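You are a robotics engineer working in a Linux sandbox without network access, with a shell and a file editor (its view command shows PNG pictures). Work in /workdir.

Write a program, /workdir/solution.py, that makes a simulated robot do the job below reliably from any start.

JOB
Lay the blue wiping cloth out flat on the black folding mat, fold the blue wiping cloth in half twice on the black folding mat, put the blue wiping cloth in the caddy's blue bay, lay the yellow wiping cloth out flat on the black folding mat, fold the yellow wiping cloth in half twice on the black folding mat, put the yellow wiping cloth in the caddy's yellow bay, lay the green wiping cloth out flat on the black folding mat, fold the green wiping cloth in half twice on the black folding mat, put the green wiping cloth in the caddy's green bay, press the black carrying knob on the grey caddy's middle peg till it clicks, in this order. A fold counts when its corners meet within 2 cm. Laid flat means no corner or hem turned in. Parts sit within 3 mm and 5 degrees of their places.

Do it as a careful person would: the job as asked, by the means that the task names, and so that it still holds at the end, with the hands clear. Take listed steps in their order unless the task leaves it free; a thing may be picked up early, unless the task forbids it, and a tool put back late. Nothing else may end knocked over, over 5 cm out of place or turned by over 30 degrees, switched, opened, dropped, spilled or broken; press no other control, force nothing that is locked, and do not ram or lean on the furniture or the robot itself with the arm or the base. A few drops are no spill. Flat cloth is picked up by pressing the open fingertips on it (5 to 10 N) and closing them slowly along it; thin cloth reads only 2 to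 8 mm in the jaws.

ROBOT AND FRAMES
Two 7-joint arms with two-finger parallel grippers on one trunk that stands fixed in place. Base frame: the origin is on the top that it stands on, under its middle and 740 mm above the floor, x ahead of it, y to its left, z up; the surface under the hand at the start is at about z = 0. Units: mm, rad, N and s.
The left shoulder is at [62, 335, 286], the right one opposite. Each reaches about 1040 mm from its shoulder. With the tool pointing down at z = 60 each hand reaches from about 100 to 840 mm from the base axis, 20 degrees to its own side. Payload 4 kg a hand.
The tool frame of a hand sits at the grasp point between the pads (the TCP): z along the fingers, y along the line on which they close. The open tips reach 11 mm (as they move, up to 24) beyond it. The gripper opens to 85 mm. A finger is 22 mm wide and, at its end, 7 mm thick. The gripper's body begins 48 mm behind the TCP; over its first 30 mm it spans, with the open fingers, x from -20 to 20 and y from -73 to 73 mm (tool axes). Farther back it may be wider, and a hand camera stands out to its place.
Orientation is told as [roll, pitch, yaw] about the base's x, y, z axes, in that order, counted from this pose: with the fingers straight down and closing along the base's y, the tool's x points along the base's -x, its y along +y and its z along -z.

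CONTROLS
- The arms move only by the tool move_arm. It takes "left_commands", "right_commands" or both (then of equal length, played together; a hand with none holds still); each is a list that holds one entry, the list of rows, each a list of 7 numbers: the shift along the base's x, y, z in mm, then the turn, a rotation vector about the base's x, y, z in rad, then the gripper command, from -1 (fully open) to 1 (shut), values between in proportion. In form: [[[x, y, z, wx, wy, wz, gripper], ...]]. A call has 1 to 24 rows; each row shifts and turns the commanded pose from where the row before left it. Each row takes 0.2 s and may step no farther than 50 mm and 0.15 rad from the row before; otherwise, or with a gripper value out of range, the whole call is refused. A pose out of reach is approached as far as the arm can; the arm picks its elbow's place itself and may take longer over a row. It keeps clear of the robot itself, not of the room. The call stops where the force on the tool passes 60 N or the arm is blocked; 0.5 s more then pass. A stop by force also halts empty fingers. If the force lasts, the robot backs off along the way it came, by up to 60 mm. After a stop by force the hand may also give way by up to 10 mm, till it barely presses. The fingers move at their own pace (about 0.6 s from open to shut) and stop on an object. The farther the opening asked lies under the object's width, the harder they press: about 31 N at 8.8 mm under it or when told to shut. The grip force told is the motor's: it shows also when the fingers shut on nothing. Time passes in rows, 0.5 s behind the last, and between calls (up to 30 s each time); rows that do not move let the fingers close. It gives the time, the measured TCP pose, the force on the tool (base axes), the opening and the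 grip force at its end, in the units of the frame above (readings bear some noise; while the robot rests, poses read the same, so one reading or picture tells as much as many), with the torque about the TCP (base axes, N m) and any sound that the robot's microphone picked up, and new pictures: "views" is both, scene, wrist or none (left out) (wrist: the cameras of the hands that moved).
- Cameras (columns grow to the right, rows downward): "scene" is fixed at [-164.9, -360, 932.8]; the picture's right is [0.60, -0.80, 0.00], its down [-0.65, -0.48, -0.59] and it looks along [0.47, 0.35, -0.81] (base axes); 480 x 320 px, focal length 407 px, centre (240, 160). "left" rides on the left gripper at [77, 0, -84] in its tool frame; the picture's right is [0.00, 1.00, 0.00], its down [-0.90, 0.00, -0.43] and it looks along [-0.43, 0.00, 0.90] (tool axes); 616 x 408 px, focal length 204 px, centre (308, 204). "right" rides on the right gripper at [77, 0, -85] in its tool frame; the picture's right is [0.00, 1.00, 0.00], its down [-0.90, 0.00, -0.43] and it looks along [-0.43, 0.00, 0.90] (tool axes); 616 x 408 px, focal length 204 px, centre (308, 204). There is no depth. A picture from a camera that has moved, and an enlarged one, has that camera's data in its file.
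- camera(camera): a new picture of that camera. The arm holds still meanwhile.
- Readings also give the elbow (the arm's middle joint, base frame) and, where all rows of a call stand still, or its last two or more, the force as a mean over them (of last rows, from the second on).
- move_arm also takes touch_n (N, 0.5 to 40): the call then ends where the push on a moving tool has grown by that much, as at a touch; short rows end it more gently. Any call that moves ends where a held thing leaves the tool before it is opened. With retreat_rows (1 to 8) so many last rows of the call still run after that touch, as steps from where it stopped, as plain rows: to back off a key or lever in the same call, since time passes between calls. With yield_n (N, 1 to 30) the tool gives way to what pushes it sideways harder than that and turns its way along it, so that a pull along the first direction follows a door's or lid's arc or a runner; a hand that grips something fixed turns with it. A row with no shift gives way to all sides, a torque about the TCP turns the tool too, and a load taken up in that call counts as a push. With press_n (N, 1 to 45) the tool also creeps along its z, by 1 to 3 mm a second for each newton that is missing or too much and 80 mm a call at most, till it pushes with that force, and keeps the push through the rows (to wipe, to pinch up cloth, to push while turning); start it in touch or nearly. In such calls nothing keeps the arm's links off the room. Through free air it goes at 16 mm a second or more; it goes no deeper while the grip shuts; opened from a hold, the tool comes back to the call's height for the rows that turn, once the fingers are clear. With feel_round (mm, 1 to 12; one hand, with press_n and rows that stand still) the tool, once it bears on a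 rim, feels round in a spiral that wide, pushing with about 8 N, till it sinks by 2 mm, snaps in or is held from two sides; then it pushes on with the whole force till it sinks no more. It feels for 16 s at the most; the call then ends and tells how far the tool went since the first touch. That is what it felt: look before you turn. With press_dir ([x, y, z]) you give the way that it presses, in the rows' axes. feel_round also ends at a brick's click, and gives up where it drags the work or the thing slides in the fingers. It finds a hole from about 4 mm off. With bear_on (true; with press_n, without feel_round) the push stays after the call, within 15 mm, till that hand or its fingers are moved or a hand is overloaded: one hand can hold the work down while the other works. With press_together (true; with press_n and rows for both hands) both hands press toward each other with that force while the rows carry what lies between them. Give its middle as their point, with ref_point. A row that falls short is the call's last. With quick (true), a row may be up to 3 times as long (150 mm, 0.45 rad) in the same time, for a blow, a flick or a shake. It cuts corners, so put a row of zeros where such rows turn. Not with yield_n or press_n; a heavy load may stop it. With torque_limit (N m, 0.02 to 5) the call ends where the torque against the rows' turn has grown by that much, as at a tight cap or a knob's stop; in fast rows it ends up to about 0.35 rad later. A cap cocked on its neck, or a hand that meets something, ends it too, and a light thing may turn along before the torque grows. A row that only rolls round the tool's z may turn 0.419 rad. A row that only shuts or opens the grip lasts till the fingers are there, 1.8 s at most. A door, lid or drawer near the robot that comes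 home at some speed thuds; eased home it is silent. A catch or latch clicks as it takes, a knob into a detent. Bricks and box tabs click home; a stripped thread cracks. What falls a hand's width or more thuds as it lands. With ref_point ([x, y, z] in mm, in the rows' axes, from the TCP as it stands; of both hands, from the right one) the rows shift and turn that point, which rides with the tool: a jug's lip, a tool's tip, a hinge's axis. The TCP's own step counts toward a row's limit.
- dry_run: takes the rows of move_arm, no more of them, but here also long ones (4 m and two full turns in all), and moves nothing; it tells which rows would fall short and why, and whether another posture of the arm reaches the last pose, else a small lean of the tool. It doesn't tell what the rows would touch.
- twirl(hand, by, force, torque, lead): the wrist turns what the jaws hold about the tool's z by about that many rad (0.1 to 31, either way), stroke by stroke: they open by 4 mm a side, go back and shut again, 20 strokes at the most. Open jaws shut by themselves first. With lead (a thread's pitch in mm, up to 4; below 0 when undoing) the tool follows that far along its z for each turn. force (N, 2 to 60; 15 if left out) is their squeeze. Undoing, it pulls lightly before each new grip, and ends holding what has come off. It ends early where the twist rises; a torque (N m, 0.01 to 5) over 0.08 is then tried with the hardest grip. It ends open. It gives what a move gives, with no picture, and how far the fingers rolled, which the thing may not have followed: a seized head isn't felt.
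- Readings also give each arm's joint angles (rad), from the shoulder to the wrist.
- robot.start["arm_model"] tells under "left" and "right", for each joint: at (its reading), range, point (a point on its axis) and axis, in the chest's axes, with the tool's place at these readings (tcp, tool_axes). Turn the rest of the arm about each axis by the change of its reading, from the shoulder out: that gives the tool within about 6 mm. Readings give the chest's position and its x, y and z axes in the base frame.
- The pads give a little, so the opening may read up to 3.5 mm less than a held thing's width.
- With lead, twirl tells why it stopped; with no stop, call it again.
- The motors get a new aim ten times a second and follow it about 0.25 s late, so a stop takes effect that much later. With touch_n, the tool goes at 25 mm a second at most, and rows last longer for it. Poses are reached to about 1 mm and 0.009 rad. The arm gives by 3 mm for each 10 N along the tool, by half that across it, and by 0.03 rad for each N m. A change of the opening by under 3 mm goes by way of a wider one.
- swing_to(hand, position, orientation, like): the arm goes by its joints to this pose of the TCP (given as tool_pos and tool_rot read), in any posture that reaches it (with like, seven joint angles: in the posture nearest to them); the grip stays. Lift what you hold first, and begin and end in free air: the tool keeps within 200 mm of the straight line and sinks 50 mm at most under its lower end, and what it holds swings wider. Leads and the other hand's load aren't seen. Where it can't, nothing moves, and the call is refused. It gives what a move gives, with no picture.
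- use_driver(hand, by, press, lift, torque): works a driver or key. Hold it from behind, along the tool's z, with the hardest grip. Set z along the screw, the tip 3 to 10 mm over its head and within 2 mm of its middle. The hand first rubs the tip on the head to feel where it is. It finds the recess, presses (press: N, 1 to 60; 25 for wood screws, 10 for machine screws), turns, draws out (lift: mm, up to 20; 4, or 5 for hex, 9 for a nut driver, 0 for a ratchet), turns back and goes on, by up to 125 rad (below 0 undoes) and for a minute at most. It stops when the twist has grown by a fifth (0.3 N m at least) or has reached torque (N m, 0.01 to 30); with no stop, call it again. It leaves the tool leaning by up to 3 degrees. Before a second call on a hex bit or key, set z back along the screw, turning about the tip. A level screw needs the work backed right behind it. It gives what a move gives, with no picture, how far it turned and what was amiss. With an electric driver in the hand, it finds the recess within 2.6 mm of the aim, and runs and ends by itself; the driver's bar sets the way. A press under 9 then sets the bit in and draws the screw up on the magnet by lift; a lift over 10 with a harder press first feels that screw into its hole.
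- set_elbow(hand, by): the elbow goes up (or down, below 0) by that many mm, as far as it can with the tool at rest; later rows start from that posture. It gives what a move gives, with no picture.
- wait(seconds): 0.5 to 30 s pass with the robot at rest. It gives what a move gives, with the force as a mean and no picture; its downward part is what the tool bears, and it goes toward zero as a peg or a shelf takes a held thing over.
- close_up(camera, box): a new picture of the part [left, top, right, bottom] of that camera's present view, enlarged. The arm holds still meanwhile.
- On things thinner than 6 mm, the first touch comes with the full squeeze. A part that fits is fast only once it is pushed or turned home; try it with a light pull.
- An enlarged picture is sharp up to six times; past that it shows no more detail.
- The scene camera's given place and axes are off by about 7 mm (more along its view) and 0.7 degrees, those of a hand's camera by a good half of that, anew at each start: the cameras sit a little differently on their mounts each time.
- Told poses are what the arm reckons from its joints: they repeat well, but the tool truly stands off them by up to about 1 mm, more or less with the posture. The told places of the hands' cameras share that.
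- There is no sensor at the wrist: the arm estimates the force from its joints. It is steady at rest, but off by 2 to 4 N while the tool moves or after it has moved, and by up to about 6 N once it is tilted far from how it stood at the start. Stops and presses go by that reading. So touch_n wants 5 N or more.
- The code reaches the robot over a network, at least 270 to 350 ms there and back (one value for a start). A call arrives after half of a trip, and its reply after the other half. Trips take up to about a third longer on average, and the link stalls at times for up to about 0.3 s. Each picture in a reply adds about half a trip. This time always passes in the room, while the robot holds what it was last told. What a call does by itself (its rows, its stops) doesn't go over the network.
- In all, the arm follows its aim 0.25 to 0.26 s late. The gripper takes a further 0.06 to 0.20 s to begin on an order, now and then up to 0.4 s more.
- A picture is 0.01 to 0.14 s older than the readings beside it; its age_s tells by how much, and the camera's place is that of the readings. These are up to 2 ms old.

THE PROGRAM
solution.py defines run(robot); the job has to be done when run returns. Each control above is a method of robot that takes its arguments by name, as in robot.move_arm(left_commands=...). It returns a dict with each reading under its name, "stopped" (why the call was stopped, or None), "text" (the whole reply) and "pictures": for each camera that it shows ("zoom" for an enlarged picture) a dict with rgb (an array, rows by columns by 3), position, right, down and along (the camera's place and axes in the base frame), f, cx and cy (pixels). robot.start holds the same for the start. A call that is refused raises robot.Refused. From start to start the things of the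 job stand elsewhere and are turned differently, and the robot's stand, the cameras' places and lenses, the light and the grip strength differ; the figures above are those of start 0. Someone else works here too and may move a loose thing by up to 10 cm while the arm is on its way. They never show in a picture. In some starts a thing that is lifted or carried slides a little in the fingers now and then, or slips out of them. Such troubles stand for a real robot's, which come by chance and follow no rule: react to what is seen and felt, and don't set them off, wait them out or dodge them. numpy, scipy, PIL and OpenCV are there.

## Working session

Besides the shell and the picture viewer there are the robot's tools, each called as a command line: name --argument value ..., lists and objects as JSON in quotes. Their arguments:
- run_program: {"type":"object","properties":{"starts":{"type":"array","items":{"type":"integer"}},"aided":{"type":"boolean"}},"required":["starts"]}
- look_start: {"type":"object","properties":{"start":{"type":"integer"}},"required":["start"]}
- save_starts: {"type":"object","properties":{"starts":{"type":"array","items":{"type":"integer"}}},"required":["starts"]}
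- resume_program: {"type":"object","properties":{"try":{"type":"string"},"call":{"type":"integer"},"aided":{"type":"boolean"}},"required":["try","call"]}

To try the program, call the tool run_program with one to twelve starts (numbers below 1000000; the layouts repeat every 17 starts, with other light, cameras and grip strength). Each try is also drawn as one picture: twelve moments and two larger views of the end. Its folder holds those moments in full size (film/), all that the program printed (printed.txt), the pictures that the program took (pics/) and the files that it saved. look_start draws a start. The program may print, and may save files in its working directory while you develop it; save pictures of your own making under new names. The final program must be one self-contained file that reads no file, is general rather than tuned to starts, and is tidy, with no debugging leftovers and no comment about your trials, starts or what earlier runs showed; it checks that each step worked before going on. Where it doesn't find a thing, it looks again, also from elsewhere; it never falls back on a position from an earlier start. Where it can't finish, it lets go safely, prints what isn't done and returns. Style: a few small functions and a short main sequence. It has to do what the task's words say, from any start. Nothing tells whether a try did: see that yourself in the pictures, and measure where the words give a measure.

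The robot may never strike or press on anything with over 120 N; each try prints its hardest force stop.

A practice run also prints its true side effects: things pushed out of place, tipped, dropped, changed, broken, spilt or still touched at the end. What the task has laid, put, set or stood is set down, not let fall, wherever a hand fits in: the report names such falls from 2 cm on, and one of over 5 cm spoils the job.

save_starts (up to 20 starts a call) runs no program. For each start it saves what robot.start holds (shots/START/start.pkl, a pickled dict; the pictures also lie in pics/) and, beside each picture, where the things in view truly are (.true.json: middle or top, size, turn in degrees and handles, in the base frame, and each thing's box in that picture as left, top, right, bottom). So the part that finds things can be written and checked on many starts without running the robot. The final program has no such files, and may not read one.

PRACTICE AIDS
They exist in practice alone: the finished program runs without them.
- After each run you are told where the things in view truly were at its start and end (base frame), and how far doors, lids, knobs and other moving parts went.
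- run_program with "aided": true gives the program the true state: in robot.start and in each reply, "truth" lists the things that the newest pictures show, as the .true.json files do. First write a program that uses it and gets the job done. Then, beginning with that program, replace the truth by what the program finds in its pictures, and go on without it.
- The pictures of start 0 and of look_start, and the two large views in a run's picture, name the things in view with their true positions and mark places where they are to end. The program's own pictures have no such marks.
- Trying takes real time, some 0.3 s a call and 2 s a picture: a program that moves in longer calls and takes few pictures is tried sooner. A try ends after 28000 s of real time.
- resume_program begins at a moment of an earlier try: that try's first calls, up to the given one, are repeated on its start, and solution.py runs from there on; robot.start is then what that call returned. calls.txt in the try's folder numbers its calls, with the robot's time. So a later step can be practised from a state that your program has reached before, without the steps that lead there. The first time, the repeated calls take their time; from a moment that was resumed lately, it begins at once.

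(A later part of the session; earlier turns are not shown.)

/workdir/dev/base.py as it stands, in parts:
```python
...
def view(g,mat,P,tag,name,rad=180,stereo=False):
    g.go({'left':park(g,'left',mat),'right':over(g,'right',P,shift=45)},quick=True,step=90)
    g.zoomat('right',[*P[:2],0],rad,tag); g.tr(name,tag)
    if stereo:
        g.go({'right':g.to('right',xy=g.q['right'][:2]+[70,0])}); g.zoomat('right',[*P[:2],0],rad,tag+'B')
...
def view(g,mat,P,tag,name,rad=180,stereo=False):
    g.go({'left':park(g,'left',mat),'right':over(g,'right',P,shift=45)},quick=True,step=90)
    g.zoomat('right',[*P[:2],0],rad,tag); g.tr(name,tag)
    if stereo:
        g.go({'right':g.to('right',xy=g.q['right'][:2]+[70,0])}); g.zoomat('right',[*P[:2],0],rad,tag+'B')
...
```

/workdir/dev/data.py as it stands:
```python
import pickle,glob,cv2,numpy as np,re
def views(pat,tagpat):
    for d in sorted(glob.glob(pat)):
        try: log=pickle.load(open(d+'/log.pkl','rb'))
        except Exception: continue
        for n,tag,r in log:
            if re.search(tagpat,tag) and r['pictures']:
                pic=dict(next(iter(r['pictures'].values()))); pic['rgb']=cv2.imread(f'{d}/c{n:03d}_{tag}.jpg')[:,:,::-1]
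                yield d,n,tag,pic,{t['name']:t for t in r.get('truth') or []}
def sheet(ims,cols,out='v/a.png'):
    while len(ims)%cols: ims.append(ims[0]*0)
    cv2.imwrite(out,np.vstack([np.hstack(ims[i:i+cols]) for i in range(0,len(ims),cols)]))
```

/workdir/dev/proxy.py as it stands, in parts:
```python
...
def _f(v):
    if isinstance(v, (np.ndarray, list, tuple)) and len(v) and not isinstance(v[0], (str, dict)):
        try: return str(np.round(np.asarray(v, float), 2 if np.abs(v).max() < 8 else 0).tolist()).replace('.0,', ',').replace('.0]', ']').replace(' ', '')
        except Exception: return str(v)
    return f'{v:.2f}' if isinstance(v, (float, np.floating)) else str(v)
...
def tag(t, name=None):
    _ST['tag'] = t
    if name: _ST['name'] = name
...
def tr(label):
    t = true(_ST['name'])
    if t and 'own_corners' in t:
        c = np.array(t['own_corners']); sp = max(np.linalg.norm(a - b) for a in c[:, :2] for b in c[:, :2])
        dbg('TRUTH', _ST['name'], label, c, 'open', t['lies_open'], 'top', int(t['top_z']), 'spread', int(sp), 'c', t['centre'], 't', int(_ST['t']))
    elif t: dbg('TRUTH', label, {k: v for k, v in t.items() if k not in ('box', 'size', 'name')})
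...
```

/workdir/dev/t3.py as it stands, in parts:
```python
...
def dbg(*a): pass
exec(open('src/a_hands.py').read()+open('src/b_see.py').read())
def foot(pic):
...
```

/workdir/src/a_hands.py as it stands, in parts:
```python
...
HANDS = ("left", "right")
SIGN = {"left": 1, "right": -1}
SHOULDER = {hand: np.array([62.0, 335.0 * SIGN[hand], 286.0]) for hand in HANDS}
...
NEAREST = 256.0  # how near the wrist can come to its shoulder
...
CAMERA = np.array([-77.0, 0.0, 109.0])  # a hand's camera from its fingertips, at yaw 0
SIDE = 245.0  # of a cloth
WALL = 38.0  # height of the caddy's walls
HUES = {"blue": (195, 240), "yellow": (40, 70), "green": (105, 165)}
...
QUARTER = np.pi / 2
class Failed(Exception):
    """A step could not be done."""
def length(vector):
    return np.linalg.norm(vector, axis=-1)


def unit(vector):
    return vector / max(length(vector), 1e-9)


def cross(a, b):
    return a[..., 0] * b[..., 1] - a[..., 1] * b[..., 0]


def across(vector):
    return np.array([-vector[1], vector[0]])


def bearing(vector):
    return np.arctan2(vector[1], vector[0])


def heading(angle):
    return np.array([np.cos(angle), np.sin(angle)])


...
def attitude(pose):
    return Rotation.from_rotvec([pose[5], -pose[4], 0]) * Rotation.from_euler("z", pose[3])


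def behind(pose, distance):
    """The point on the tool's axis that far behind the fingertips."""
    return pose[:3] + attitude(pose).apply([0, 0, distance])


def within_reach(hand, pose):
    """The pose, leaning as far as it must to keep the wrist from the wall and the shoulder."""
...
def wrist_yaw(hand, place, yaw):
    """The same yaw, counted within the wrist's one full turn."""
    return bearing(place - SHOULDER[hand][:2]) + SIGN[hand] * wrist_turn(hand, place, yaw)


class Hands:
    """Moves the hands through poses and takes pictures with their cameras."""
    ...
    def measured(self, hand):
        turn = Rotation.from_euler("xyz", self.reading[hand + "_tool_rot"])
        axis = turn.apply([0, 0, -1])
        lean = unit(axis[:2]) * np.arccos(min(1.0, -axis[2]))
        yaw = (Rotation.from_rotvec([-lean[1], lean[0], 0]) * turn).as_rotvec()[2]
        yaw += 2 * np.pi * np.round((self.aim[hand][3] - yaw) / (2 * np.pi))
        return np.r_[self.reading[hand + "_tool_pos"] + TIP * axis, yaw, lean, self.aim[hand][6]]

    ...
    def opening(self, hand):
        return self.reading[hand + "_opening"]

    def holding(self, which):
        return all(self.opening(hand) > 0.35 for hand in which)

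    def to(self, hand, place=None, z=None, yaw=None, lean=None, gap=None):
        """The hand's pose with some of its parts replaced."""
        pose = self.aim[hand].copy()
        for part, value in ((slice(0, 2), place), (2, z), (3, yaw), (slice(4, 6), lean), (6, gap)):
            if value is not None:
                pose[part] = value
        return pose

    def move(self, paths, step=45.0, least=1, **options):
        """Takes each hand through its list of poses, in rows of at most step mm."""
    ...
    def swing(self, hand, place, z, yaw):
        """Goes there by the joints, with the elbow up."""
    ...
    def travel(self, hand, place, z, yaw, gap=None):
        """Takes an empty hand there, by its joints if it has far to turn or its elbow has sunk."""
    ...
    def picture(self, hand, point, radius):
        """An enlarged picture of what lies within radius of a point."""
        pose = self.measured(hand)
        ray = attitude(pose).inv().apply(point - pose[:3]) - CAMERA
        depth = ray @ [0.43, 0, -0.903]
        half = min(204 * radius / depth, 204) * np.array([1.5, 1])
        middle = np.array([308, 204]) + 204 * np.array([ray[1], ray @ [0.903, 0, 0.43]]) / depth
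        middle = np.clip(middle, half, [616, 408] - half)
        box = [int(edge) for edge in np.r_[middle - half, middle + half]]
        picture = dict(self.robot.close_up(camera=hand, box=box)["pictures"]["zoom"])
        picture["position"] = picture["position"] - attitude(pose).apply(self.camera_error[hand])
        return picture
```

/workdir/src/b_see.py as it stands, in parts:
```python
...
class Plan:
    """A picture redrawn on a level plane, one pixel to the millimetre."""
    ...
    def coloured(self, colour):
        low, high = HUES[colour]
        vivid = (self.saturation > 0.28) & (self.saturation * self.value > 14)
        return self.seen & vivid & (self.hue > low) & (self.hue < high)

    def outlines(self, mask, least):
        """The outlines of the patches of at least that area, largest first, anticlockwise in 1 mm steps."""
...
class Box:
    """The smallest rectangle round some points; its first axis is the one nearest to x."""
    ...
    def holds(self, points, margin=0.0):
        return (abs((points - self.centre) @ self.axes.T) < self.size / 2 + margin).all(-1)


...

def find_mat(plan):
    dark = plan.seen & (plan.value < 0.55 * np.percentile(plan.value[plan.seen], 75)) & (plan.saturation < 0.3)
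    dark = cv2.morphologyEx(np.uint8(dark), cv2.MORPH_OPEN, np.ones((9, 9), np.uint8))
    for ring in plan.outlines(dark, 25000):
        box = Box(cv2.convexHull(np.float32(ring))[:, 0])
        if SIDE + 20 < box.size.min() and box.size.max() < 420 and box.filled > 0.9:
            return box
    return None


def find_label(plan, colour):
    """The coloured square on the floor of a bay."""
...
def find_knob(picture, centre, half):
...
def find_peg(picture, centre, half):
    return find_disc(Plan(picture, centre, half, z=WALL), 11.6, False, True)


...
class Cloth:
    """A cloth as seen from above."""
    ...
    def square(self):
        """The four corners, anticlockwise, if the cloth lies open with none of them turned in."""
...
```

View /workdir/v/a.png

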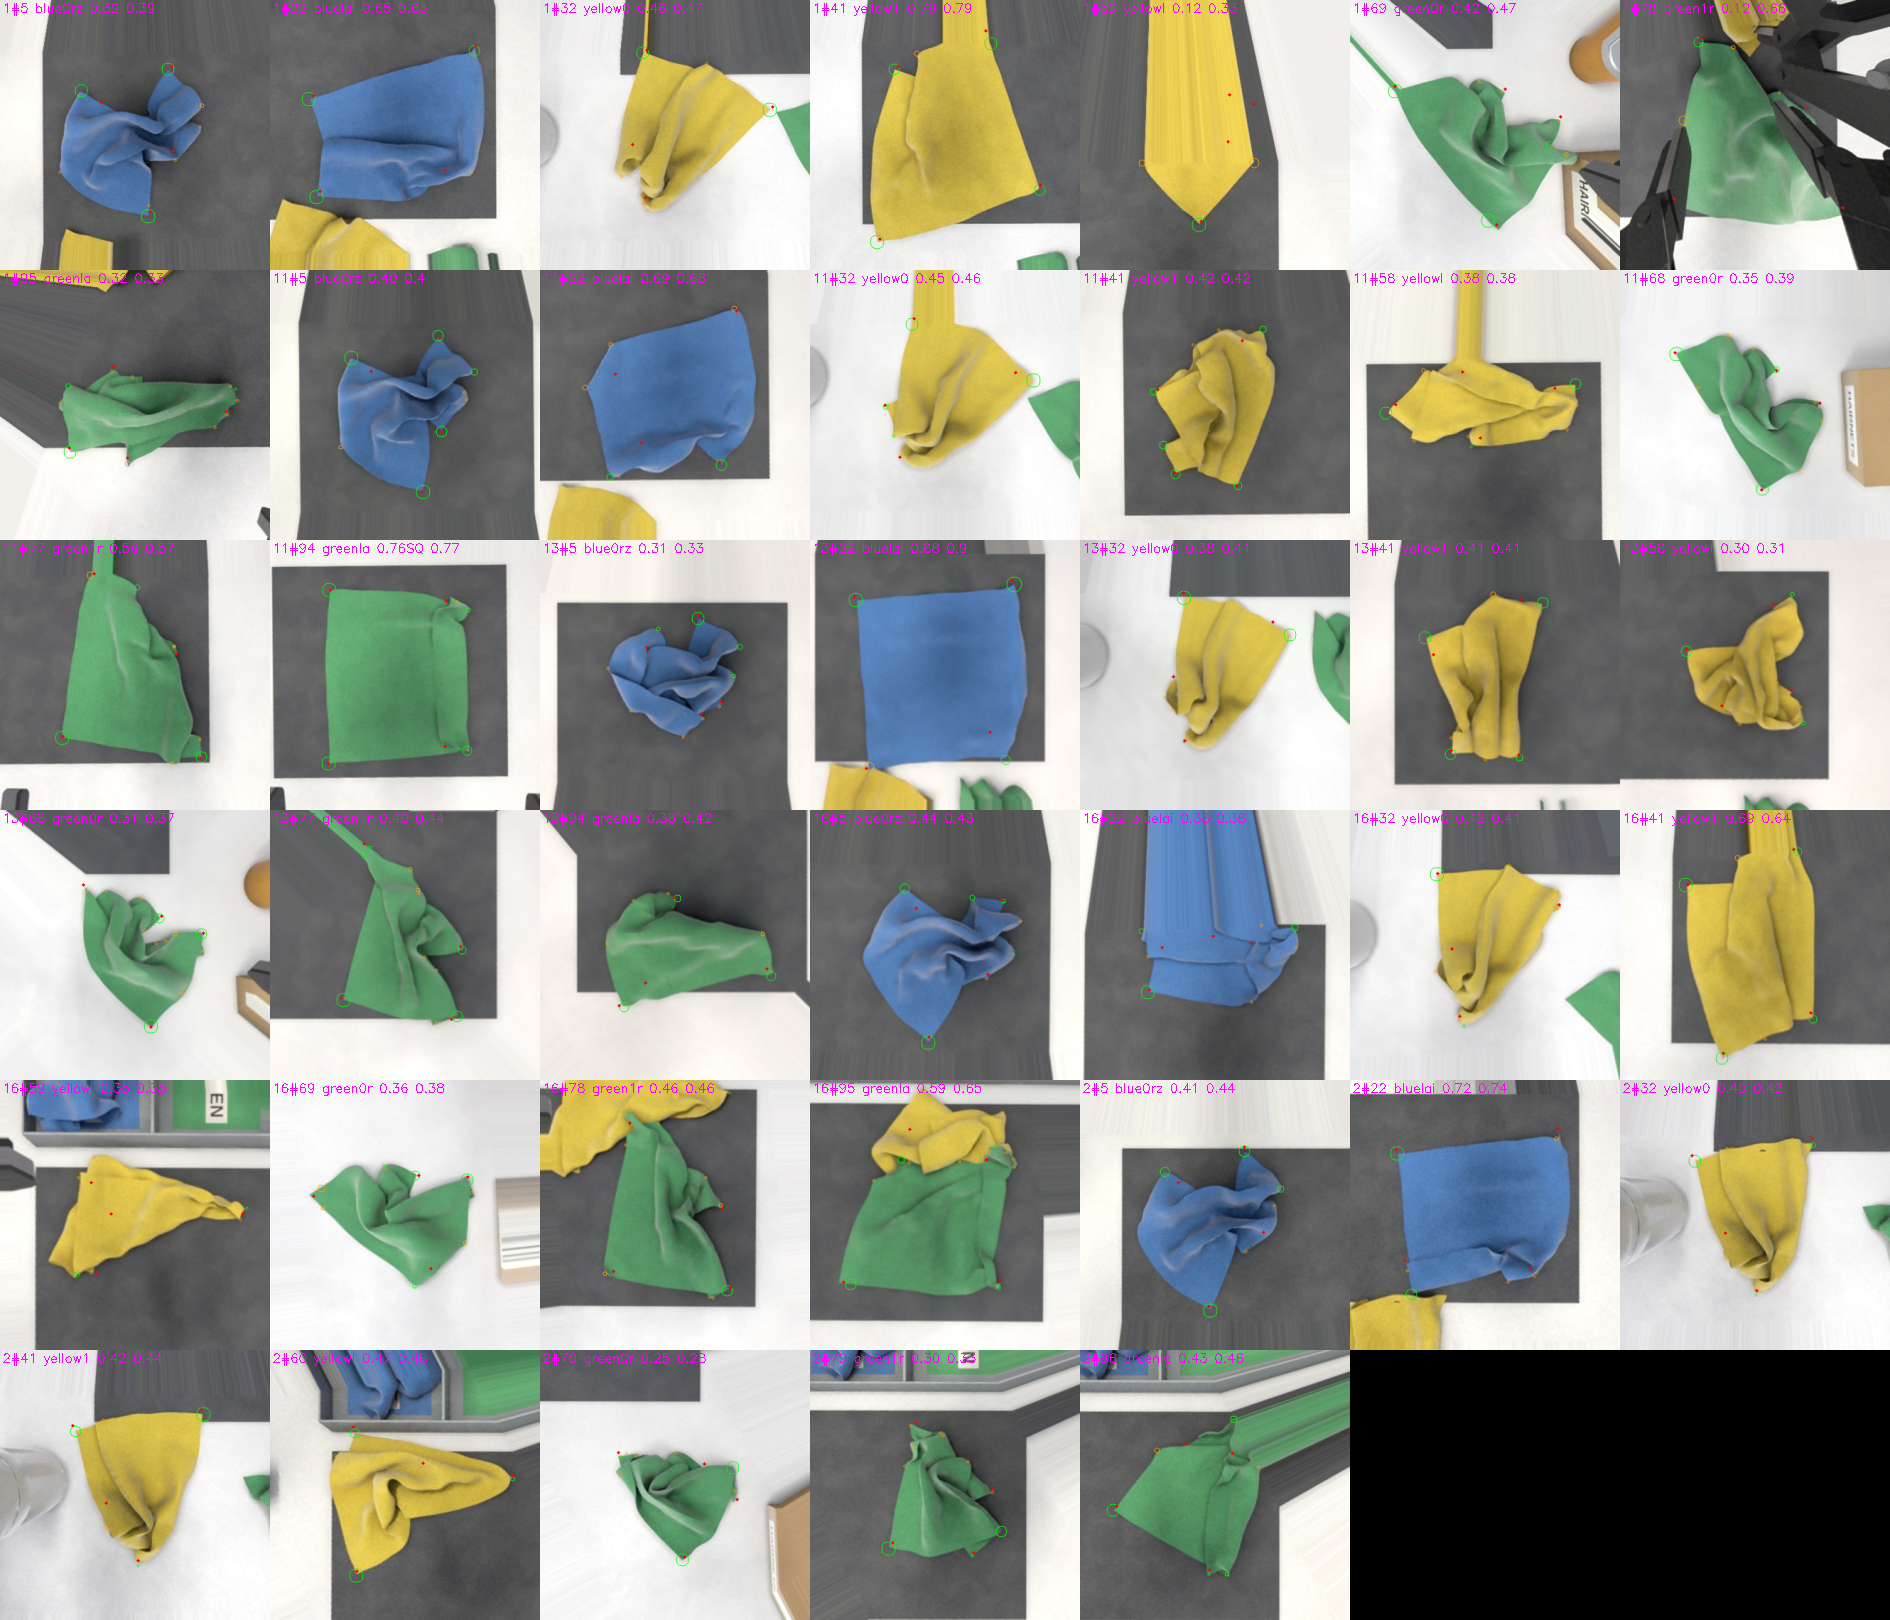

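```bash
cd /workdir && python3 - <<'E'
s=open('src/a_hands.py').read()
a=s.index('        ray = attitude(pose).inv()'); b=s.index('        picture = dict(')
s=s[:a]+'''        square = point + radius * np.array([[1, 1, 0], [1, -1, 0], [-1, 1, 0], [-1, -1, 0]])
        rays = (attitude(pose).inv().apply(square - pose[:3]) - CAMERA) @ CAMERA_AXES.T
        pixels = np.clip((308, 204) + 204 * rays[:, :2] / np.maximum(rays[:, 2:], 1), 0, (616, 408))
        box = [int(edge) for edge in np.r_[pixels.min(0), pixels.max(0)]]
'''+s[b:]
s=s.replace('SIDE = 245.0','CAMERA_AXES = np.array([[0, 1, 0], [0.903, 0, 0.43], [0.43, 0, -0.903]])\nSIDE = 245.0')
open('src/a_hands.py','w').write(s)
E
cat > src/c_look.py <<'E'


# ---------------------------------------------------------------- looking about

def look(hands, hand, centre, radius, level=0.0, height=306.0, turned=1, aside=0.0):
    """A picture from nearly straight above a place."""
    yaw = SIGN[hand] * QUARTER * turned
    hands.travel(hand, centre + heading(yaw) * (77 - 0.3 * radius) + aside * X, height, yaw)
    return hands.picture(hand, np.r_[centre, level], radius)


def search(what, places, find):
    """Looks at one place after the other till the thing is found."""
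    for place in places:
        found = find(np.array(place, float))
        if found is not None:
            return found
    raise Failed(f"{what} was not found")


def around(centre, reach):
    return [centre + reach * way for way in (0, X, -X, -Y, 0.3 * Y)]


def park(hands, hand):
    """Takes an empty hand up and to its own side of the work."""
    place, shoulder = np.array([420.0, 200.0 if hand == "left" else -400.0]), SHOULDER[hand][:2]
    if hands.aim[hand][2] < 100:
        hands.move({hand: [hands.to(hand, z=110)]})
    if SIGN[hand] * (place - hands.place(hand))[1] > 1:
        yaw = hands.aim[hand][3] + bearing(place - shoulder) - bearing(hands.place(hand) - shoulder)
        hands.travel(hand, place, 200, yaw)


def calibrate(hands, hand, centre, radius, level, height, find):
    """Sees one thing from three poses, which tells how the camera sits on the hand."""
    terms, places = [], []
    for turned, aside in ((3, 0), (1, 0.35 * height), (1, -0.35 * height)):
        picture = look(hands, hand, centre, radius, level, height, turned, aside)
        found, eye = find(picture), picture["position"]
        if found is None:
            return None
        slope = (found - eye[:2]) / (eye[2] - level)
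        terms.append(np.c_[np.eye(2), np.c_[np.eye(2), slope] @ attitude(hands.measured(hand)).as_matrix()])
        places.append(found)
    solution = np.linalg.lstsq(np.vstack(terms), np.concatenate(places), rcond=None)[0]
    dbg('CALIB', hand, np.round(solution, 1).tolist().__str__())  #D
    if length(solution[2:]) > 30:
        return None
    hands.camera_error[hand] += solution[2:]
    return solution[:2]


class Bench:
    """Where the mat and the caddy stand."""

    def __init__(self, hands):
        self.hands = hands
        hands.swing("left", np.array([420.0, 220.0]), 280, QUARTER)
        hands.swing("right", np.array([400.0, -200.0]), 306, -QUARTER)
        tag('mat')  #D
        rough = search("the mat", around(np.array([340.0, -100.0]), 90), self.see_mat)
        middle = search("the mat's middle", around(rough.centre, 20), lambda place: calibrate(
            hands, "right", place, 220, 2, 306, lambda picture: getattr(find_mat(picture, place), "centre", None)))
        self.mat = search("the mat", around(middle, 20), self.see_mat)
        self.work = self.mat.centre + np.clip([360, -85] - self.mat.centre, -12, [25, 10])
        dbg('MAT', self.mat.centre, self.mat.size)  #D
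        park(hands, "right")
        tag('caddy')  #D
        self.caddy = search("the caddy", around(np.array([360.0, 220.0]), 80), self.see_caddy)
        search("the peg", around(self.caddy, 10), lambda place: calibrate(
            hands, "left", place, 40, WALL, 130, lambda picture: find_peg(picture, place, 40)))

    def see_mat(self, place):
        return find_mat(look(self.hands, "right", place, 240), place)

    def see_caddy(self, place):
        """The caddy's middle, which lies between the two bays that are farthest apart."""
        plan = Plan(look(self.hands, "left", place, 240), place)
        labels = [find_label(plan, colour) for colour in HUES]
        if None in labels:
            return None
        pairs = itertools.combinations([label.centre for label in labels], 2)
        middle = np.mean(max(pairs, key=lambda pair: length(pair[0] - pair[1])), axis=0)
        self.bays = {colour: label.axes @ (label.centre - middle) for colour, label in zip(HUES, labels)}
        return middle

    def see_bay(self, colour):
        """A bay's label, and the knob if it is in view."""
        def find(place):
            picture = look(self.hands, "left", place, 220)
            label = find_label(Plan(picture, place), colour)
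            return label and (label, find_knob(picture, place, 220))

        park(self.hands, "right")
        label, knob = search(f"the {colour} bay", around(self.caddy - 20 * Y, 70), find)
        self.caddy = label.centre - self.bays[colour] @ label.axes
        return label, knob

    def see_cloth(self, colour, place=None, radius=200):
        """The cloth, wherever it lies outside the caddy."""
        def find(place, radius=240, again=True):
            plan = Plan(look(self.hands, "right", place, radius), place, radius + 20)
            outside = abs(plan.points - self.caddy).max(2) > 160
            rings = plan.outlines(plan.coloured(colour) & outside, 1500)
            cloth = Cloth(plan, rings[0]) if rings else None
            return find(cloth.centre, again=False) if cloth and again and not cloth.whole else cloth

        park(self.hands, "left")
        elsewhere = around(self.mat.centre - 280 * Y, 100) + around(self.mat.centre, 100)
        return find(self.work if place is None else place, radius) or search(f"the {colour} cloth", elsewhere, find)
E
sed -i 's/^def find_mat(plan):/def find_mat(picture, centre):\n    plan = Plan(picture, centre, z=2)/' src/b_see.py
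cat > src/d_cloth.py <<'E'


# ---------------------------------------------------------------- handling cloth

def hover(hands, spots, gap):
    """Brings each hand over its spot (place, yaw); the left turns first and then comes in from its side."""
    for hand in HANDS:
        if hand not in spots:
            park(hands, hand)
    for hand in sorted(spots, reverse=True):
        place, yaw = spots[hand]
        if hand == "left" and len(spots) == 2:
            hands.travel(hand, np.array([place[0], max(place[1], spots["right"][0][1] + 260)]), 150, yaw, gap)
            hands.move({hand: [hands.to(hand, place, 90)]}, step=70)
        else:
            hands.travel(hand, place, 90, yaw, gap)


def pinch(hands, which, sweep=np.zeros(2), force=7, z=4):
    """Presses the open fingertips on the cloth under them and closes them along it."""
    hands.move({hand: [hands.to(hand, z=z + 20), hands.to(hand, z=z)] for hand in which}, step=35, least=2)
    paths = {}
    for hand in which:
        shift, gap = sweep + 2 * heading(hands.aim[hand][3]), hands.aim[hand][6]
        paths[hand] = [hands.to(hand, hands.place(hand) + part * shift, gap=gap * (1 - part)) for part in (0, 0.5, 1)]
    hands.move(paths, least=4, press_n=force)
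    if not hands.holding(which):
        raise Failed("the fingers did not get the cloth")


def carry(hands, paths, step):
    if not hands.move(paths, step=step) or not hands.holding(paths):
        raise Failed("a hand lost its hold or was stopped on the way")


def drape(hands, ends, way, drop, drag=0.0, lean=0.0, end_z=10.0):
    """Lowers what hangs by drop from the fingertips while drawing it along, to end at these places."""
    course = [(drop + 43 + drag, drop + 18, 0), (drop - 7 + drag, drop - 6, 0.2),
              (0.4 * drop + 8 + 0.7 * drag, 0.7 * drop - 4, 0.55), (0.1 * drop + 8 + 0.2 * drag, 0.35 * drop, 0.9),
              (0, end_z, 1)]
    paths = {hand: [hands.to(hand, end - way * back, z, lean=hands.aim[hand][4:6] - way * lean * part)
                    for back, z, part in course] for hand, end in ends.items()}
    carry(hands, {hand: path[:1] for hand, path in paths.items()}, 22)
    carry(hands, {hand: path[1:] for hand, path in paths.items()}, 20)


def let_go(hands, which, gap=40):
    """Opens the fingers and draws them back along themselves, then up."""
    paths = {}
    for hand in which:
        opened = hands.to(hand, z=hands.aim[hand][2] + 2, gap=gap)
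        back = behind(opened, 40)
        paths[hand] = [opened] + [hands.to(hand, back[:2], z, gap=gap) for z in (back[2], max(110, back[2]))]
    hands.move(paths, least=3)


def set_down(hands):
    """After a step went wrong: lowers whatever is still held and lets go of it."""
    busy = [hand for hand in HANDS if hands.aim[hand][6] < 1]
    for hand in busy:
        if hands.holding([hand]) and hands.aim[hand][2] > 25:
            hands.move({hand: [hands.to(hand, z=min(70, hands.aim[hand][2]))]}, step=30)
            hands.move({hand: [hands.to(hand, z=20)]}, step=5, touch_n=8)
    if busy:
        let_go(hands, busy)


# ---------------------------------------------------------------- laying out flat

def clearance(poses):
    """The room between two upright hands, each given as (x, y, yaw)."""
    discs = np.array([[0, 0, 55], [0, 52, 18], [0, -52, 18], [-82, 0, 22]])
    a, b = (pose[:2] + discs[:, :2] @ [heading(pose[2]), across(heading(pose[2]))] for pose in poses)
    return (length(a[:, None] - b) - discs[:, 2:] - discs[:, 2]).min()


def plan_lift(bench, cloth, corners):
    """For a corner in each hand: its cost, the way to draw the cloth, and the hands' courses till side by side."""
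    spots = {hand: corner.point + V['inset'] * corner.inward for hand, corner in corners.items()}
    chord, middle = spots["left"] - spots["right"], (spots["left"] + spots["right"]) / 2
    turn = np.arctan2(chord[0], chord[1])
    if abs(turn) > 1.85 or any(length(spots[hand] - SHOULDER[hand][:2]) > 700 for hand in HANDS):
        return None
    way = X * np.sign(cross(chord, cloth.centre - middle))
    parts = np.linspace(0, 1, 5)
    middles = np.linspace(middle, bench.work - 60 * way, 5)
    halves = heading(bearing(chord) + parts * turn).T * length(chord) / 2
    options = {hand: [] for hand in HANDS}
    for hand, skew, flip in itertools.product(HANDS, (0, 0.4, -0.4, 0.8, -0.8), (1, -1)):
        inward, places = bearing(corners[hand].inward), middles + SIGN[hand] * halves
        untwist = (bearing(-way - SIGN[hand] * Y) - inward - turn + np.pi) % (2 * np.pi) - np.pi
        yaws = wrist_yaw(hand, spots[hand], inward + skew + flip * QUARTER) + parts * (turn + np.clip(untwist, -1, 1))
        visited = np.r_[places, [[150, places[-1, 1]], [600, places[-1, 1]]]] - SHOULDER[hand][:2]
        wrist = SIGN[hand] * (np.r_[yaws, yaws[-1], yaws[-1]] - bearing(visited.T))
        lean = within_reach(hand, np.r_[spots[hand], 0, 0, 0, 0, 0])[4:6]
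        tilt = abs(cross(heading(yaws[0]), lean))
        if abs(wrist - np.pi).max() < np.pi - 0.35 and tilt < 0.12 and length(lean) < 0.4:
            options[hand].append((abs(skew) + 6 * tilt + 0.1 * abs(wrist[0] - 2.2), np.c_[places, yaws]))
    pairs = sorted(itertools.product(*options.values()), key=lambda pair: pair[0][0] + pair[1][0])
    for (cost_left, left), (cost_right, right) in pairs:
        if min(map(clearance, zip(left, right))) > 18:
            return cost_left + cost_right + 0.3 * abs(turn), way, {"left": left, "right": right}
    return None


def choose_lift(bench, cloth, chance):
    """The lift by the two points that are most likely the ends of one hem."""
    def promise(pair):
        distance = length(pair[0].point - pair[1].point)
        fits = 0.05 if distance > SIDE + 12 else 0.4 + 0.6 * np.clip((distance - 190) / 40, 0, 1)
        return (pair[0].trust + 0.05) * (pair[1].trust + 0.05) * fits * chance.uniform(0.8, 1.2)

    free = [corner for corner in cloth.corners if abs(corner.point + 30 * corner.inward - bench.caddy).max() > 210]
    for pair in sorted(itertools.combinations(free, 2), key=promise, reverse=True):
        lifts = [plan_lift(bench, cloth, dict(zip(HANDS, order))) for order in (pair, pair[::-1])]
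        if any(lifts):
            dbg('PAIR', *[f"{_f(c.point)} {c.trust:.2f}" for c in pair])  #D
            return min(filter(None, lifts), key=lambda lift: lift[0])[1:]
    return None


def lift_and_lay(hands, bench, way, courses):
    """Lifts the cloth by two corners, pulls it taut and draws it out over the mat."""
    hover(hands, {hand: (course[0, :2], course[0, 2]) for hand, course in courses.items()}, V['gap'])
    pinch(hands, HANDS)
    carry(hands, {hand: [hands.to(hand, pose[:2], z, pose[2]) for pose, z in zip(course, (130, 200, 250, 275, 285))]
                  for hand, course in courses.items()}, 35)
    hands.move({hand: [hands.to(hand, bench.work - 60 * way + SIGN[hand] * 145 * Y)] for hand in HANDS},
               step=4, touch_n=5)
    half = length(hands.place("left") - hands.place("right")) / 2 - 2
    dbg('HALF', half, way); tr('up')  #D
    drop = SIDE - 0.7 * V['inset'] - 10
    end = bench.work + way * (drop - SIDE / 2)
    drag = 50 if way[0] < 0 else np.clip(end[0] - drop - 43 - 150, -15, 50)
    drape(hands, {hand: end + SIGN[hand] * half * Y for hand in HANDS}, way, drop, drag, end_z=8)
    if V['rel']:
        hands.move({hand: [hands.to(hand, z=4), hands.to(hand, hands.place(hand) + 2 * way, z=4, gap=V['gap'])]
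                    for hand in HANDS}, least=4, press_n=4)
    let_go(hands, HANDS, V['gap'])


def draw_onto_mat(hands, bench, cloth, chance):
    """Draws the cloth across the mat by one corner."""
    shoulder = SHOULDER["right"][:2]
    toward = unit(bench.work - cloth.centre)
    spots = [(corner.point + 30 * corner.inward, corner.trust) for corner in cloth.corners]
    spots += [(point + 30 * unit(cloth.centre - point), 0.0) for point in cloth.ring[::40]]
    spot = max(spots, key=lambda spot: spot[1] + unit(spot[0] - cloth.centre) @ toward + chance.uniform(0, 0.3)
               - max(0, 190 - length(spot[0] - shoulder)) / 20 - 3 * (abs(spot[0] - bench.caddy).max() < 210))[0]
    yaw = bearing(spot - shoulder) - np.pi if length(spot - shoulder) < NEAREST else -QUARTER
    hover(hands, {"right": (spot, yaw)}, 44)
    pinch(hands, ["right"], z=3)
    way = unit(toward * min(1, length(bench.work - cloth.centre) / 100) + 0.7 * unit(spot - cloth.centre))
    end = bench.work + way / abs(way).max() * 95
    carry(hands, {"right": [hands.to("right", z=60), hands.to("right", end - 170 * way, 190),
                            hands.to("right", end - 40 * way, 70), hands.to("right", end, 12)]}, 30)
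    let_go(hands, ["right"])


def smooth(hands, corners, goals):
    """Strokes two opposite corners outward to their places with the shut fingertips."""
    order = np.argsort(-corners[:, 1])
    inward = 30 * unit(corners[1] - corners[0]) * np.array([[1], [-1]])
    starts, ends = dict(zip(HANDS, (corners + inward)[order])), dict(zip(HANDS, (goals + 0.9 * inward)[order]))
    hover(hands, {hand: (starts[hand], SIGN[hand] * QUARTER) for hand in HANDS}, 0)
    hands.move({hand: [hands.to(hand, z=25), hands.to(hand, z=5)] for hand in HANDS}, step=35, least=2)
    hands.move({hand: [hands.to(hand), hands.to(hand, ends[hand])] for hand in HANDS}, step=8, least=3, press_n=5)
    hands.move({hand: [hands.to(hand, z=110)] for hand in HANDS})


def lay_flat(hands, bench, colour, chance):
    """Works on the cloth till it lies flat and square on the mat, and returns its corners."""
    goals = bench.work + SIDE / 2 * np.array([[1, 1], [-1, 1], [-1, -1], [1, -1]]) @ bench.mat.axes
    strokes = 0
    for _ in range(V['rounds']):
        tag(colour + '_see', colour)  #D
        cloth = bench.see_cloth(colour)
        corners = cloth.square()
        tr('see'); vary_lay(); tag('')  #D
        try:
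            if corners is not None:
                corners = min((np.roll(corners, k, 0) for k in range(4)), key=lambda c: length(c - goals).sum())
                sides, misses = length(corners - np.roll(corners, 1, 0)), length(corners - goals)
                diagonals = length(corners[:2] - corners[2:])
                dbg('SQUARE', sides, diagonals, misses, cloth.spread, cloth.creases[:, 2].max())  #D
                if (sides.min() > SIDE - 8 and diagonals.min() > 1.414 * SIDE - 9 and cloth.spread > 0.955
                        and bench.mat.holds(cloth.ring, -4).all() and abs(cloth.box.angle) < 0.15):
                    return corners
            if corners is not None and strokes < 4:
                strokes += 1
                first = np.argmax(misses[:2] + misses[2:] - diagonals)
                dbg('ACT smooth')  #D
                smooth(hands, corners[first::2], goals[first::2])
                continue
            strokes = 0
            lift = bench.mat.holds(cloth.centre, 10) and choose_lift(bench, cloth, chance)
            dbg('ACT', 'lift' if lift else 'draw', V['inset'], V['gap'], V['rel'])  #D
            if lift:
                lift_and_lay(hands, bench, *lift)
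            else:
                draw_onto_mat(hands, bench, cloth, chance)
        except (Failed, hands.robot.Refused) as trouble:
            dbg('FAILED', trouble)  #D
            set_down(hands)
    raise Failed(f"the {colour} cloth would not lie flat")
E
cat > src/e_fold.py <<'E'


# ---------------------------------------------------------------- folding and stowing

def see_folded(bench, colour, size):
    """The folded cloth's rectangle, if it has the size that an even fold gives."""
    tag(colour + '_fold')  #D
    box = bench.see_cloth(colour, radius=160).box
    dbg('FOLDED', box.size, box.filled, box.angle, box.centre); tr('folded'); tag('')  #D
    if abs(box.size - size).max() > 25 or box.filled < 0.8:
        raise Failed(f"the fold of the {colour} cloth is uneven")
    return box


def fold_once(hands, bench, corners):
    """Lifts the cloth by both ends of its middle line, so that its halves hang together, and lays it down."""
    near, far = corners[1:3].mean(0), corners[[0, 3]].mean(0)
    along = unit(far - near)
    hover(hands, {"left": (near + 22 * along, bearing(along)), "right": (far - 22 * along, bearing(-along))}, 44)
    pinch(hands, HANDS)
    carry(hands, {hand: [hands.to(hand, z=126)] for hand in HANDS}, 15)
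    tr('up1')  #D
    drape(hands, {hand: hands.place(hand) + 45 * across(along) for hand in HANDS}, across(along), 102, 10)
    let_go(hands, HANDS)


def fold_again(hands, bench, strip):
    """Lifts the strip across its middle in the same way."""
    along, side = strip.axes
    dbg('ACT fold2', V['two'], V['gap2'], V['force2'], V['off2'])  #D
    if V['two']:
        which = HANDS
        for hand in ("right", "left"):
            hands.travel(hand, strip.centre + SIGN[hand] * 140 * side, 150, strip.angle + SIGN[hand] * 3 * QUARTER)
        hands.move({hand: [hands.to(hand, strip.centre + SIGN[hand] * 42 * side, 70, lean=-SIGN[hand] * 0.25 * side,
                                    gap=V['gap2'])] for hand in HANDS})
    else:
        which = ["right"]
        hover(hands, {"right": (strip.centre + V['off2'] * side, strip.angle - QUARTER)}, V['gap2'])
    wide = V['gap2'] > 70
    pinch(hands, which, force=V['force2'], z=(-4 if wide else 6) + 2 * V['two'])
    drop = 82 if wide else 102
    carry(hands, {hand: [hands.to(hand, z=drop + 24)] for hand in which}, 15)
    tr('up2'); dbg('OPEN', [hands.opening(h) for h in which])  #D
    drape(hands, {hand: hands.place(hand) + 35 * along for hand in which}, along, drop, 20, 0.9, 15)
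    let_go(hands, which, 18)
    hands.move({hand: [hands.to(hand, hands.place(hand) + SIGN[hand] * 90 * side, 150, lean=0)] for hand in which})


def stow(hands, bench, pack, label):
    """Takes the folded cloth by its last fold and lays it in the bay."""
    along, way = pack.axes[0], -label.axes[1]
    hover(hands, {"left": (pack.centre + (pack.size[0] / 2 - 7) * along, pack.angle + QUARTER)}, 44)
    pinch(hands, ["left"], sweep=-22 * along, z=8)
    place = hands.place("left")
    lean, end_z = V['bay']
    dbg('ACT stow', lean, end_z, hands.opening('left'))  #D
    carry(hands, {"left": [hands.to("left", z=60, lean=-0.4 * along),
                           hands.to("left", place - 20 * along, 175, lean=-lean * along)]}, 18)
    tr('up3')  #D
    yaw = bearing(way) + QUARTER
    carry(hands, {"left": [hands.to("left", label.centre - 55 * way, 175, yaw, -lean * way)]}, 28)
    carry(hands, {"left": [hands.to("left", label.centre + ahead * way, z) for ahead, z in
                           ((-50, 120), (-25, 92), (5, 66), (25, 45), (44 - 0.25 * end_z, end_z))]}, 15)
    let_go(hands, ["left"], 18)
    hands.move({"left": [hands.to("left", hands.place("left") + 60 * way, 200, QUARTER, 0)]})


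def check_stowed(hands, colour, label):
    tag(colour + '_bay')  #D
    plan = Plan(look(hands, "left", label.centre, 120, height=220), label.centre, 130, z=10)
    rings = plan.outlines(plan.coloured(colour), 5000)
    tr('bay'); tag('')  #D
    if rings: dbg('STOWED', Box(rings[0]).size, Box(rings[0]).centre - label.centre)  #D


def put_away(hands, bench, colour, chance):
    for _ in range(V['tries']):
        try:
            corners = lay_flat(hands, bench, colour, chance)
            vary_fold()  #D
            fold_once(hands, bench, corners)
            fold_again(hands, bench, see_folded(bench, colour, (SIDE, SIDE / 2)))
            pack = see_folded(bench, colour, (SIDE / 2, SIDE / 2))
            label, knob = bench.see_bay(colour)
            stow(hands, bench, pack, label)
            return check_stowed(hands, colour, label)
        except (Failed, hands.robot.Refused) as trouble:
            dbg('FAILED', trouble)  #D
            set_down(hands)
    raise Failed(f"the {colour} cloth is not folded and in its bay")


def run(robot):
    hands = Hands(robot)
    bench = Bench(hands)
    chance = np.random.default_rng(0)
    for colour in V['colours']:
        put_away(hands, bench, colour, chance)
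E
cat > dev/vars.py <<'E'

V = dict(colours=['blue'], rounds=10, tries=1)
def _pick(*a): return a[_RNG.integers(len(a))]
def vary_lay():
    V['inset'], V['gap'] = _pick((29, 34), (32, 44), (43, 34), (43, 44)); V['rel'] = _pick(0, 1)
def vary_fold():
    V['two'] = _pick(0, 0, 1); V['gap2'] = _pick(44, 44, 84); V['force2'] = _pick(6, 10); V['off2'] = _pick(0, -15)
    V['bay'] = _pick((0.9, 40), (0.7, 29))
E
cat > dev/build.sh <<'E'
#!/bin/bash
cd /workdir; cat src/[a-z]_*.py dev/vars.py $1 dev/proxy.py > solution.py; python3 -m py_compile solution.py && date
E
chmod +x dev/build.sh; dev/build.sh
```

```text
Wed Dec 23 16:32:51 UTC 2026
```

run_program --starts '[0,2,13]' --aided true

```text
start 0: the program ran to its end; ended at 471 s after 152 calls; force stops 0; side effects: none; picture: runs/024_start0/film.png
truly, at the start (base frame, mm): blue wiping cloth middle [311.0, -80.0, 17.0], its own corners [[380.0, 11.0, 3.0], [357.0, -106.0, 3.0], [292.0, -200.0, 23.0], [257.0, -50.0, 3.0]], 40% lying open; black folding mat top [360.0, -95.0, 2.0], turned -90.0 degrees; caddy's blue bay top [278.0, 166.0, 4.0], turned -90.0 degrees; yellow wiping cloth middle [267.0, -376.0, 16.0], its own corners [[228.0, -382.0, 1.0], [260.0, -469.0, 2.0], [338.0, -311.0, 1.0], [189.0, -277.0, 3.0]], 41% lying open; caddy's yellow bay top [278.0, 331.0, 4.0], turned -90.0 degrees; green wiping cloth middle [505.0, -386.0, 14.0], its own corners [[393.0, -314.0, 1.0], [535.0, -343.0, 1.0], [596.0, -387.0, 1.0], [523.0, -507.0, 7.0]], 40% lying open; caddy's green bay top [443.0, 166.0, 4.0], turned -90.0 degrees; black carrying knob middle [510.0, 359.0, 29.0], turned -4.0 degrees; hand paste tin middle [670.0, -260.0, 30.0], turned -90.0 degrees; hairnet box middle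 [670.0, -460.0, 35.0], turned -87.0 degrees; glove box middle [670.0, 140.0, 30.0], turned -93.0 degrees; grey caddy middle [360.0, 248.0, 27.0], turned -90.0 degrees; swab box middle [670.0, -70.0, 23.0], turned -91.0 degrees
truly, at the end (base frame, mm): blue wiping cloth middle [408.0, -129.0, 10.0], its own corners [[319.0, -165.0, 3.0], [468.0, -183.0, 6.0], [470.0, 15.0, 13.0], [473.0, -172.0, 3.0]], 44% lying open; black folding mat top [360.0, -95.0, 2.0], turned -90.0 degrees; caddy's blue bay top [278.0, 166.0, 4.0], turned -90.0 degrees; yellow wiping cloth middle [267.0, -376.0, 16.0], its own corners [[228.0, -382.0, 1.0], [260.0, -469.0, 2.0], [338.0, -311.0, 1.0], [189.0, -277.0, 3.0]], 41% lying open; caddy's yellow bay top [278.0, 331.0, 4.0], turned -90.0 degrees; green wiping cloth middle [505.0, -386.0, 14.0], its own corners [[393.0, -314.0, 1.0], [535.0, -343.0, 1.0], [596.0, -387.0, 1.0], [523.0, -507.0, 7.0]], 40% lying open; caddy's green bay top [443.0, 166.0, 4.0], turned -90.0 degrees; black carrying knob middle [510.0, 359.0, 29.0], turned -4.0 degrees; swab box middle [670.0, -70.0, 23.0], turned -91.0 degrees; hand paste tin middle [670.0, -260.0, 30.0], turned -90.0 degrees; glove box middle [670.0, 140.0, 30.0], turned -93.0 degrees; grey caddy middle [360.0, 248.0, 27.0], turned -90.0 degrees; hairnet box middle [670.0, -460.0, 35.0], turned -87.0 degrees
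:
  File "solution.py", line 819, in run
    try: _run(_Proxy(robot))
         ~~~~^^^^^^^^^^^^^^^
  File "solution.py", line 760, in run
    put_away(hands, bench, colour, chance)
    ~~~~~~~~^^^^^^^^^^^^^^^^^^^^^^^^^^^^^^
  File "solution.py", line 752, in put_away
    raise Failed(f"the {colour} cloth is not folded and in its bay")
<run_path>.Failed: the blue cloth is not folded and in its bay

start 2: the program ran to its end; ended at 492 s after 145 calls; force stops 0; side effects: none; picture: runs/024_start2/film.png
truly, at the start (base frame, mm): blue wiping cloth middle [280.0, -46.0, 16.0], its own corners [[321.0, 49.0, 3.0], [348.0, -71.0, 3.0], [271.0, -175.0, 3.0], [228.0, -1.0, 3.0]], 44% lying open; black folding mat top [310.0, -95.0, 2.0], turned -90.0 degrees; caddy's blue bay top [228.0, 165.0, 4.0], turned -90.0 degrees; yellow wiping cloth middle [206.0, -341.0, 14.0], its own corners [[164.0, -367.0, 1.0], [208.0, -448.0, 1.0], [286.0, -234.0, 3.0], [117.0, -258.0, 1.0]], 42% lying open; caddy's yellow bay top [228.0, 330.0, 4.0], turned -90.0 degrees; green wiping cloth middle [438.0, -369.0, 21.0], its own corners [[358.0, -324.0, 1.0], [479.0, -340.0, 1.0], [525.0, -390.0, 1.0], [451.0, -471.0, 9.0]], 28% lying open; caddy's green bay top [393.0, 165.0, 4.0], turned -90.0 degrees; black carrying knob middle [403.0, 284.0, 29.0], turned 61.0 degrees; hairnet box middle [620.0, -460.0, 35.0], turned -87.0 degrees; hand paste tin middle [620.0, -260.0, 30.0], turned -90.0 degrees; glove box middle [620.0, 140.0, 30.0], turned -93.0 degrees; swab box middle [620.0, -70.0, 23.0], turned -91.0 degrees; grey caddy middle [310.0, 248.0, 27.0], turned -90.0 degrees
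truly, at the end (base frame, mm): blue wiping cloth middle [281.0, -97.0, 9.0], its own corners [[307.0, -39.0, 3.0], [305.0, 18.0, 11.0], [401.0, -160.0, 3.0], [277.0, -201.0, 5.0]], 51% lying open; black folding mat top [310.0, -95.0, 2.0], turned -90.0 degrees; yellow wiping cloth middle [206.0, -341.0, 14.0], its own corners [[164.0, -367.0, 1.0], [208.0, -448.0, 1.0], [286.0, -234.0, 3.0], [117.0, -258.0, 1.0]], 42% lying open; green wiping cloth middle [438.0, -369.0, 21.0], its own corners [[358.0, -324.0, 1.0], [479.0, -340.0, 1.0], [525.0, -390.0, 1.0], [451.0, -471.0, 9.0]], 28% lying open; caddy's green bay top [393.0, 165.0, 4.0], turned -90.0 degrees; black carrying knob middle [403.0, 284.0, 29.0], turned 61.0 degrees; grey caddy middle [310.0, 248.0, 27.0], turned -90.0 degrees; hand paste tin middle [620.0, -260.0, 30.0], turned -90.0 degrees; swab box middle [620.0, -70.0, 23.0], turned -91.0 degrees; glove box middle [620.0, 140.0, 30.0], turned -93.0 degrees
:
  File "solution.py", line 819, in run
    try: _run(_Proxy(robot))
         ~~~~^^^^^^^^^^^^^^^
  File "solution.py", line 760, in run
    put_away(hands, bench, colour, chance)
    ~~~~~~~~^^^^^^^^^^^^^^^^^^^^^^^^^^^^^^
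  File "solution.py", line 752, in put_away
    raise Failed(f"the {colour} cloth is not folded and in its bay")
<run_path>.Failed: the blue cloth is not folded and in its bay

start 13: the program ran to its end; ended at 455 s after 142 calls; force stops 0; side effects: none; picture: runs/024_start13/film.png
truly, at the start (base frame, mm): blue wiping cloth middle [366.0, -52.0, 18.0], its own corners [[398.0, 32.0, 3.0], [431.0, -91.0, 3.0], [403.0, -107.0, 13.0], [326.0, -14.0, 3.0]], 33% lying open; black folding mat top [360.0, -95.0, 2.0], turned -90.0 degrees; caddy's blue bay top [278.0, 165.0, 4.0], turned -90.0 degrees; yellow wiping cloth middle [261.0, -361.0, 15.0], its own corners [[202.0, -364.0, 15.0], [218.0, -454.0, 1.0], [342.0, -287.0, 1.0], [216.0, -246.0, 4.0]], 41% lying open; caddy's yellow bay top [278.0, 330.0, 4.0], turned -90.0 degrees; green wiping cloth middle [476.0, -349.0, 14.0], its own corners [[403.0, -265.0, 5.0], [513.0, -309.0, 1.0], [572.0, -333.0, 1.0], [498.0, -465.0, 6.0]], 37% lying open; caddy's green bay top [443.0, 165.0, 4.0], turned -90.0 degrees; black carrying knob middle [493.0, 373.0, 29.0], turned -53.0 degrees; hairnet box middle [670.0, -460.0, 35.0], turned -87.0 degrees; hand paste tin middle [670.0, -260.0, 30.0], turned -90.0 degrees; grey caddy middle [360.0, 248.0, 27.0], turned -90.0 degrees; swab box middle [670.0, -70.0, 23.0], turned -91.0 degrees; glove box middle [670.0, 140.0, 30.0], turned -93.0 degrees
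truly, at the end (base frame, mm): blue wiping cloth middle [382.0, -138.0, 11.0], its own corners [[263.0, -64.0, 3.0], [317.0, -148.0, 17.0], [441.0, -100.0, 3.0], [360.0, -106.0, 3.0]], 39% lying open; black folding mat top [360.0, -95.0, 2.0], turned -90.0 degrees; caddy's blue bay top [278.0, 165.0, 4.0], turned -90.0 degrees; yellow wiping cloth middle [261.0, -361.0, 15.0], its own corners [[202.0, -364.0, 15.0], [218.0, -454.0, 1.0], [342.0, -287.0, 1.0], [216.0, -246.0, 4.0]], 41% lying open; caddy's yellow bay top [278.0, 330.0, 4.0], turned -90.0 degrees; green wiping cloth middle [476.0, -349.0, 14.0], its own corners [[403.0, -265.0, 5.0], [513.0, -309.0, 1.0], [572.0, -333.0, 1.0], [498.0, -465.0, 6.0]], 37% lying open; caddy's green bay top [443.0, 165.0, 4.0], turned -90.0 degrees; black carrying knob middle [493.0, 373.0, 29.0], turned -53.0 degrees; grey caddy middle [360.0, 248.0, 27.0], turned -90.0 degrees; swab box middle [670.0, -70.0, 23.0], turned -91.0 degrees; hand paste tin middle [670.0, -260.0, 30.0], turned -90.0 degrees; glove box middle [670.0, 140.0, 30.0], turned -93.0 degrees; hairnet box middle [670.0, -460.0, 35.0], turned -87.0 degrees
:
  File "solution.py", line 819, in run
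    try: _run(_Proxy(robot))
         ~~~~^^^^^^^^^^^^^^^
  File "solution.py", line 760, in run
    put_away(hands, bench, colour, chance)
    ~~~~~~~~^^^^^^^^^^^^^^^^^^^^^^^^^^^^^^
  File "solution.py", line 752, in put_away
    raise Failed(f"the {colour} cloth is not folded and in its bay")
<run_path>.Failed: the blue cloth is not folded and in its bay
```

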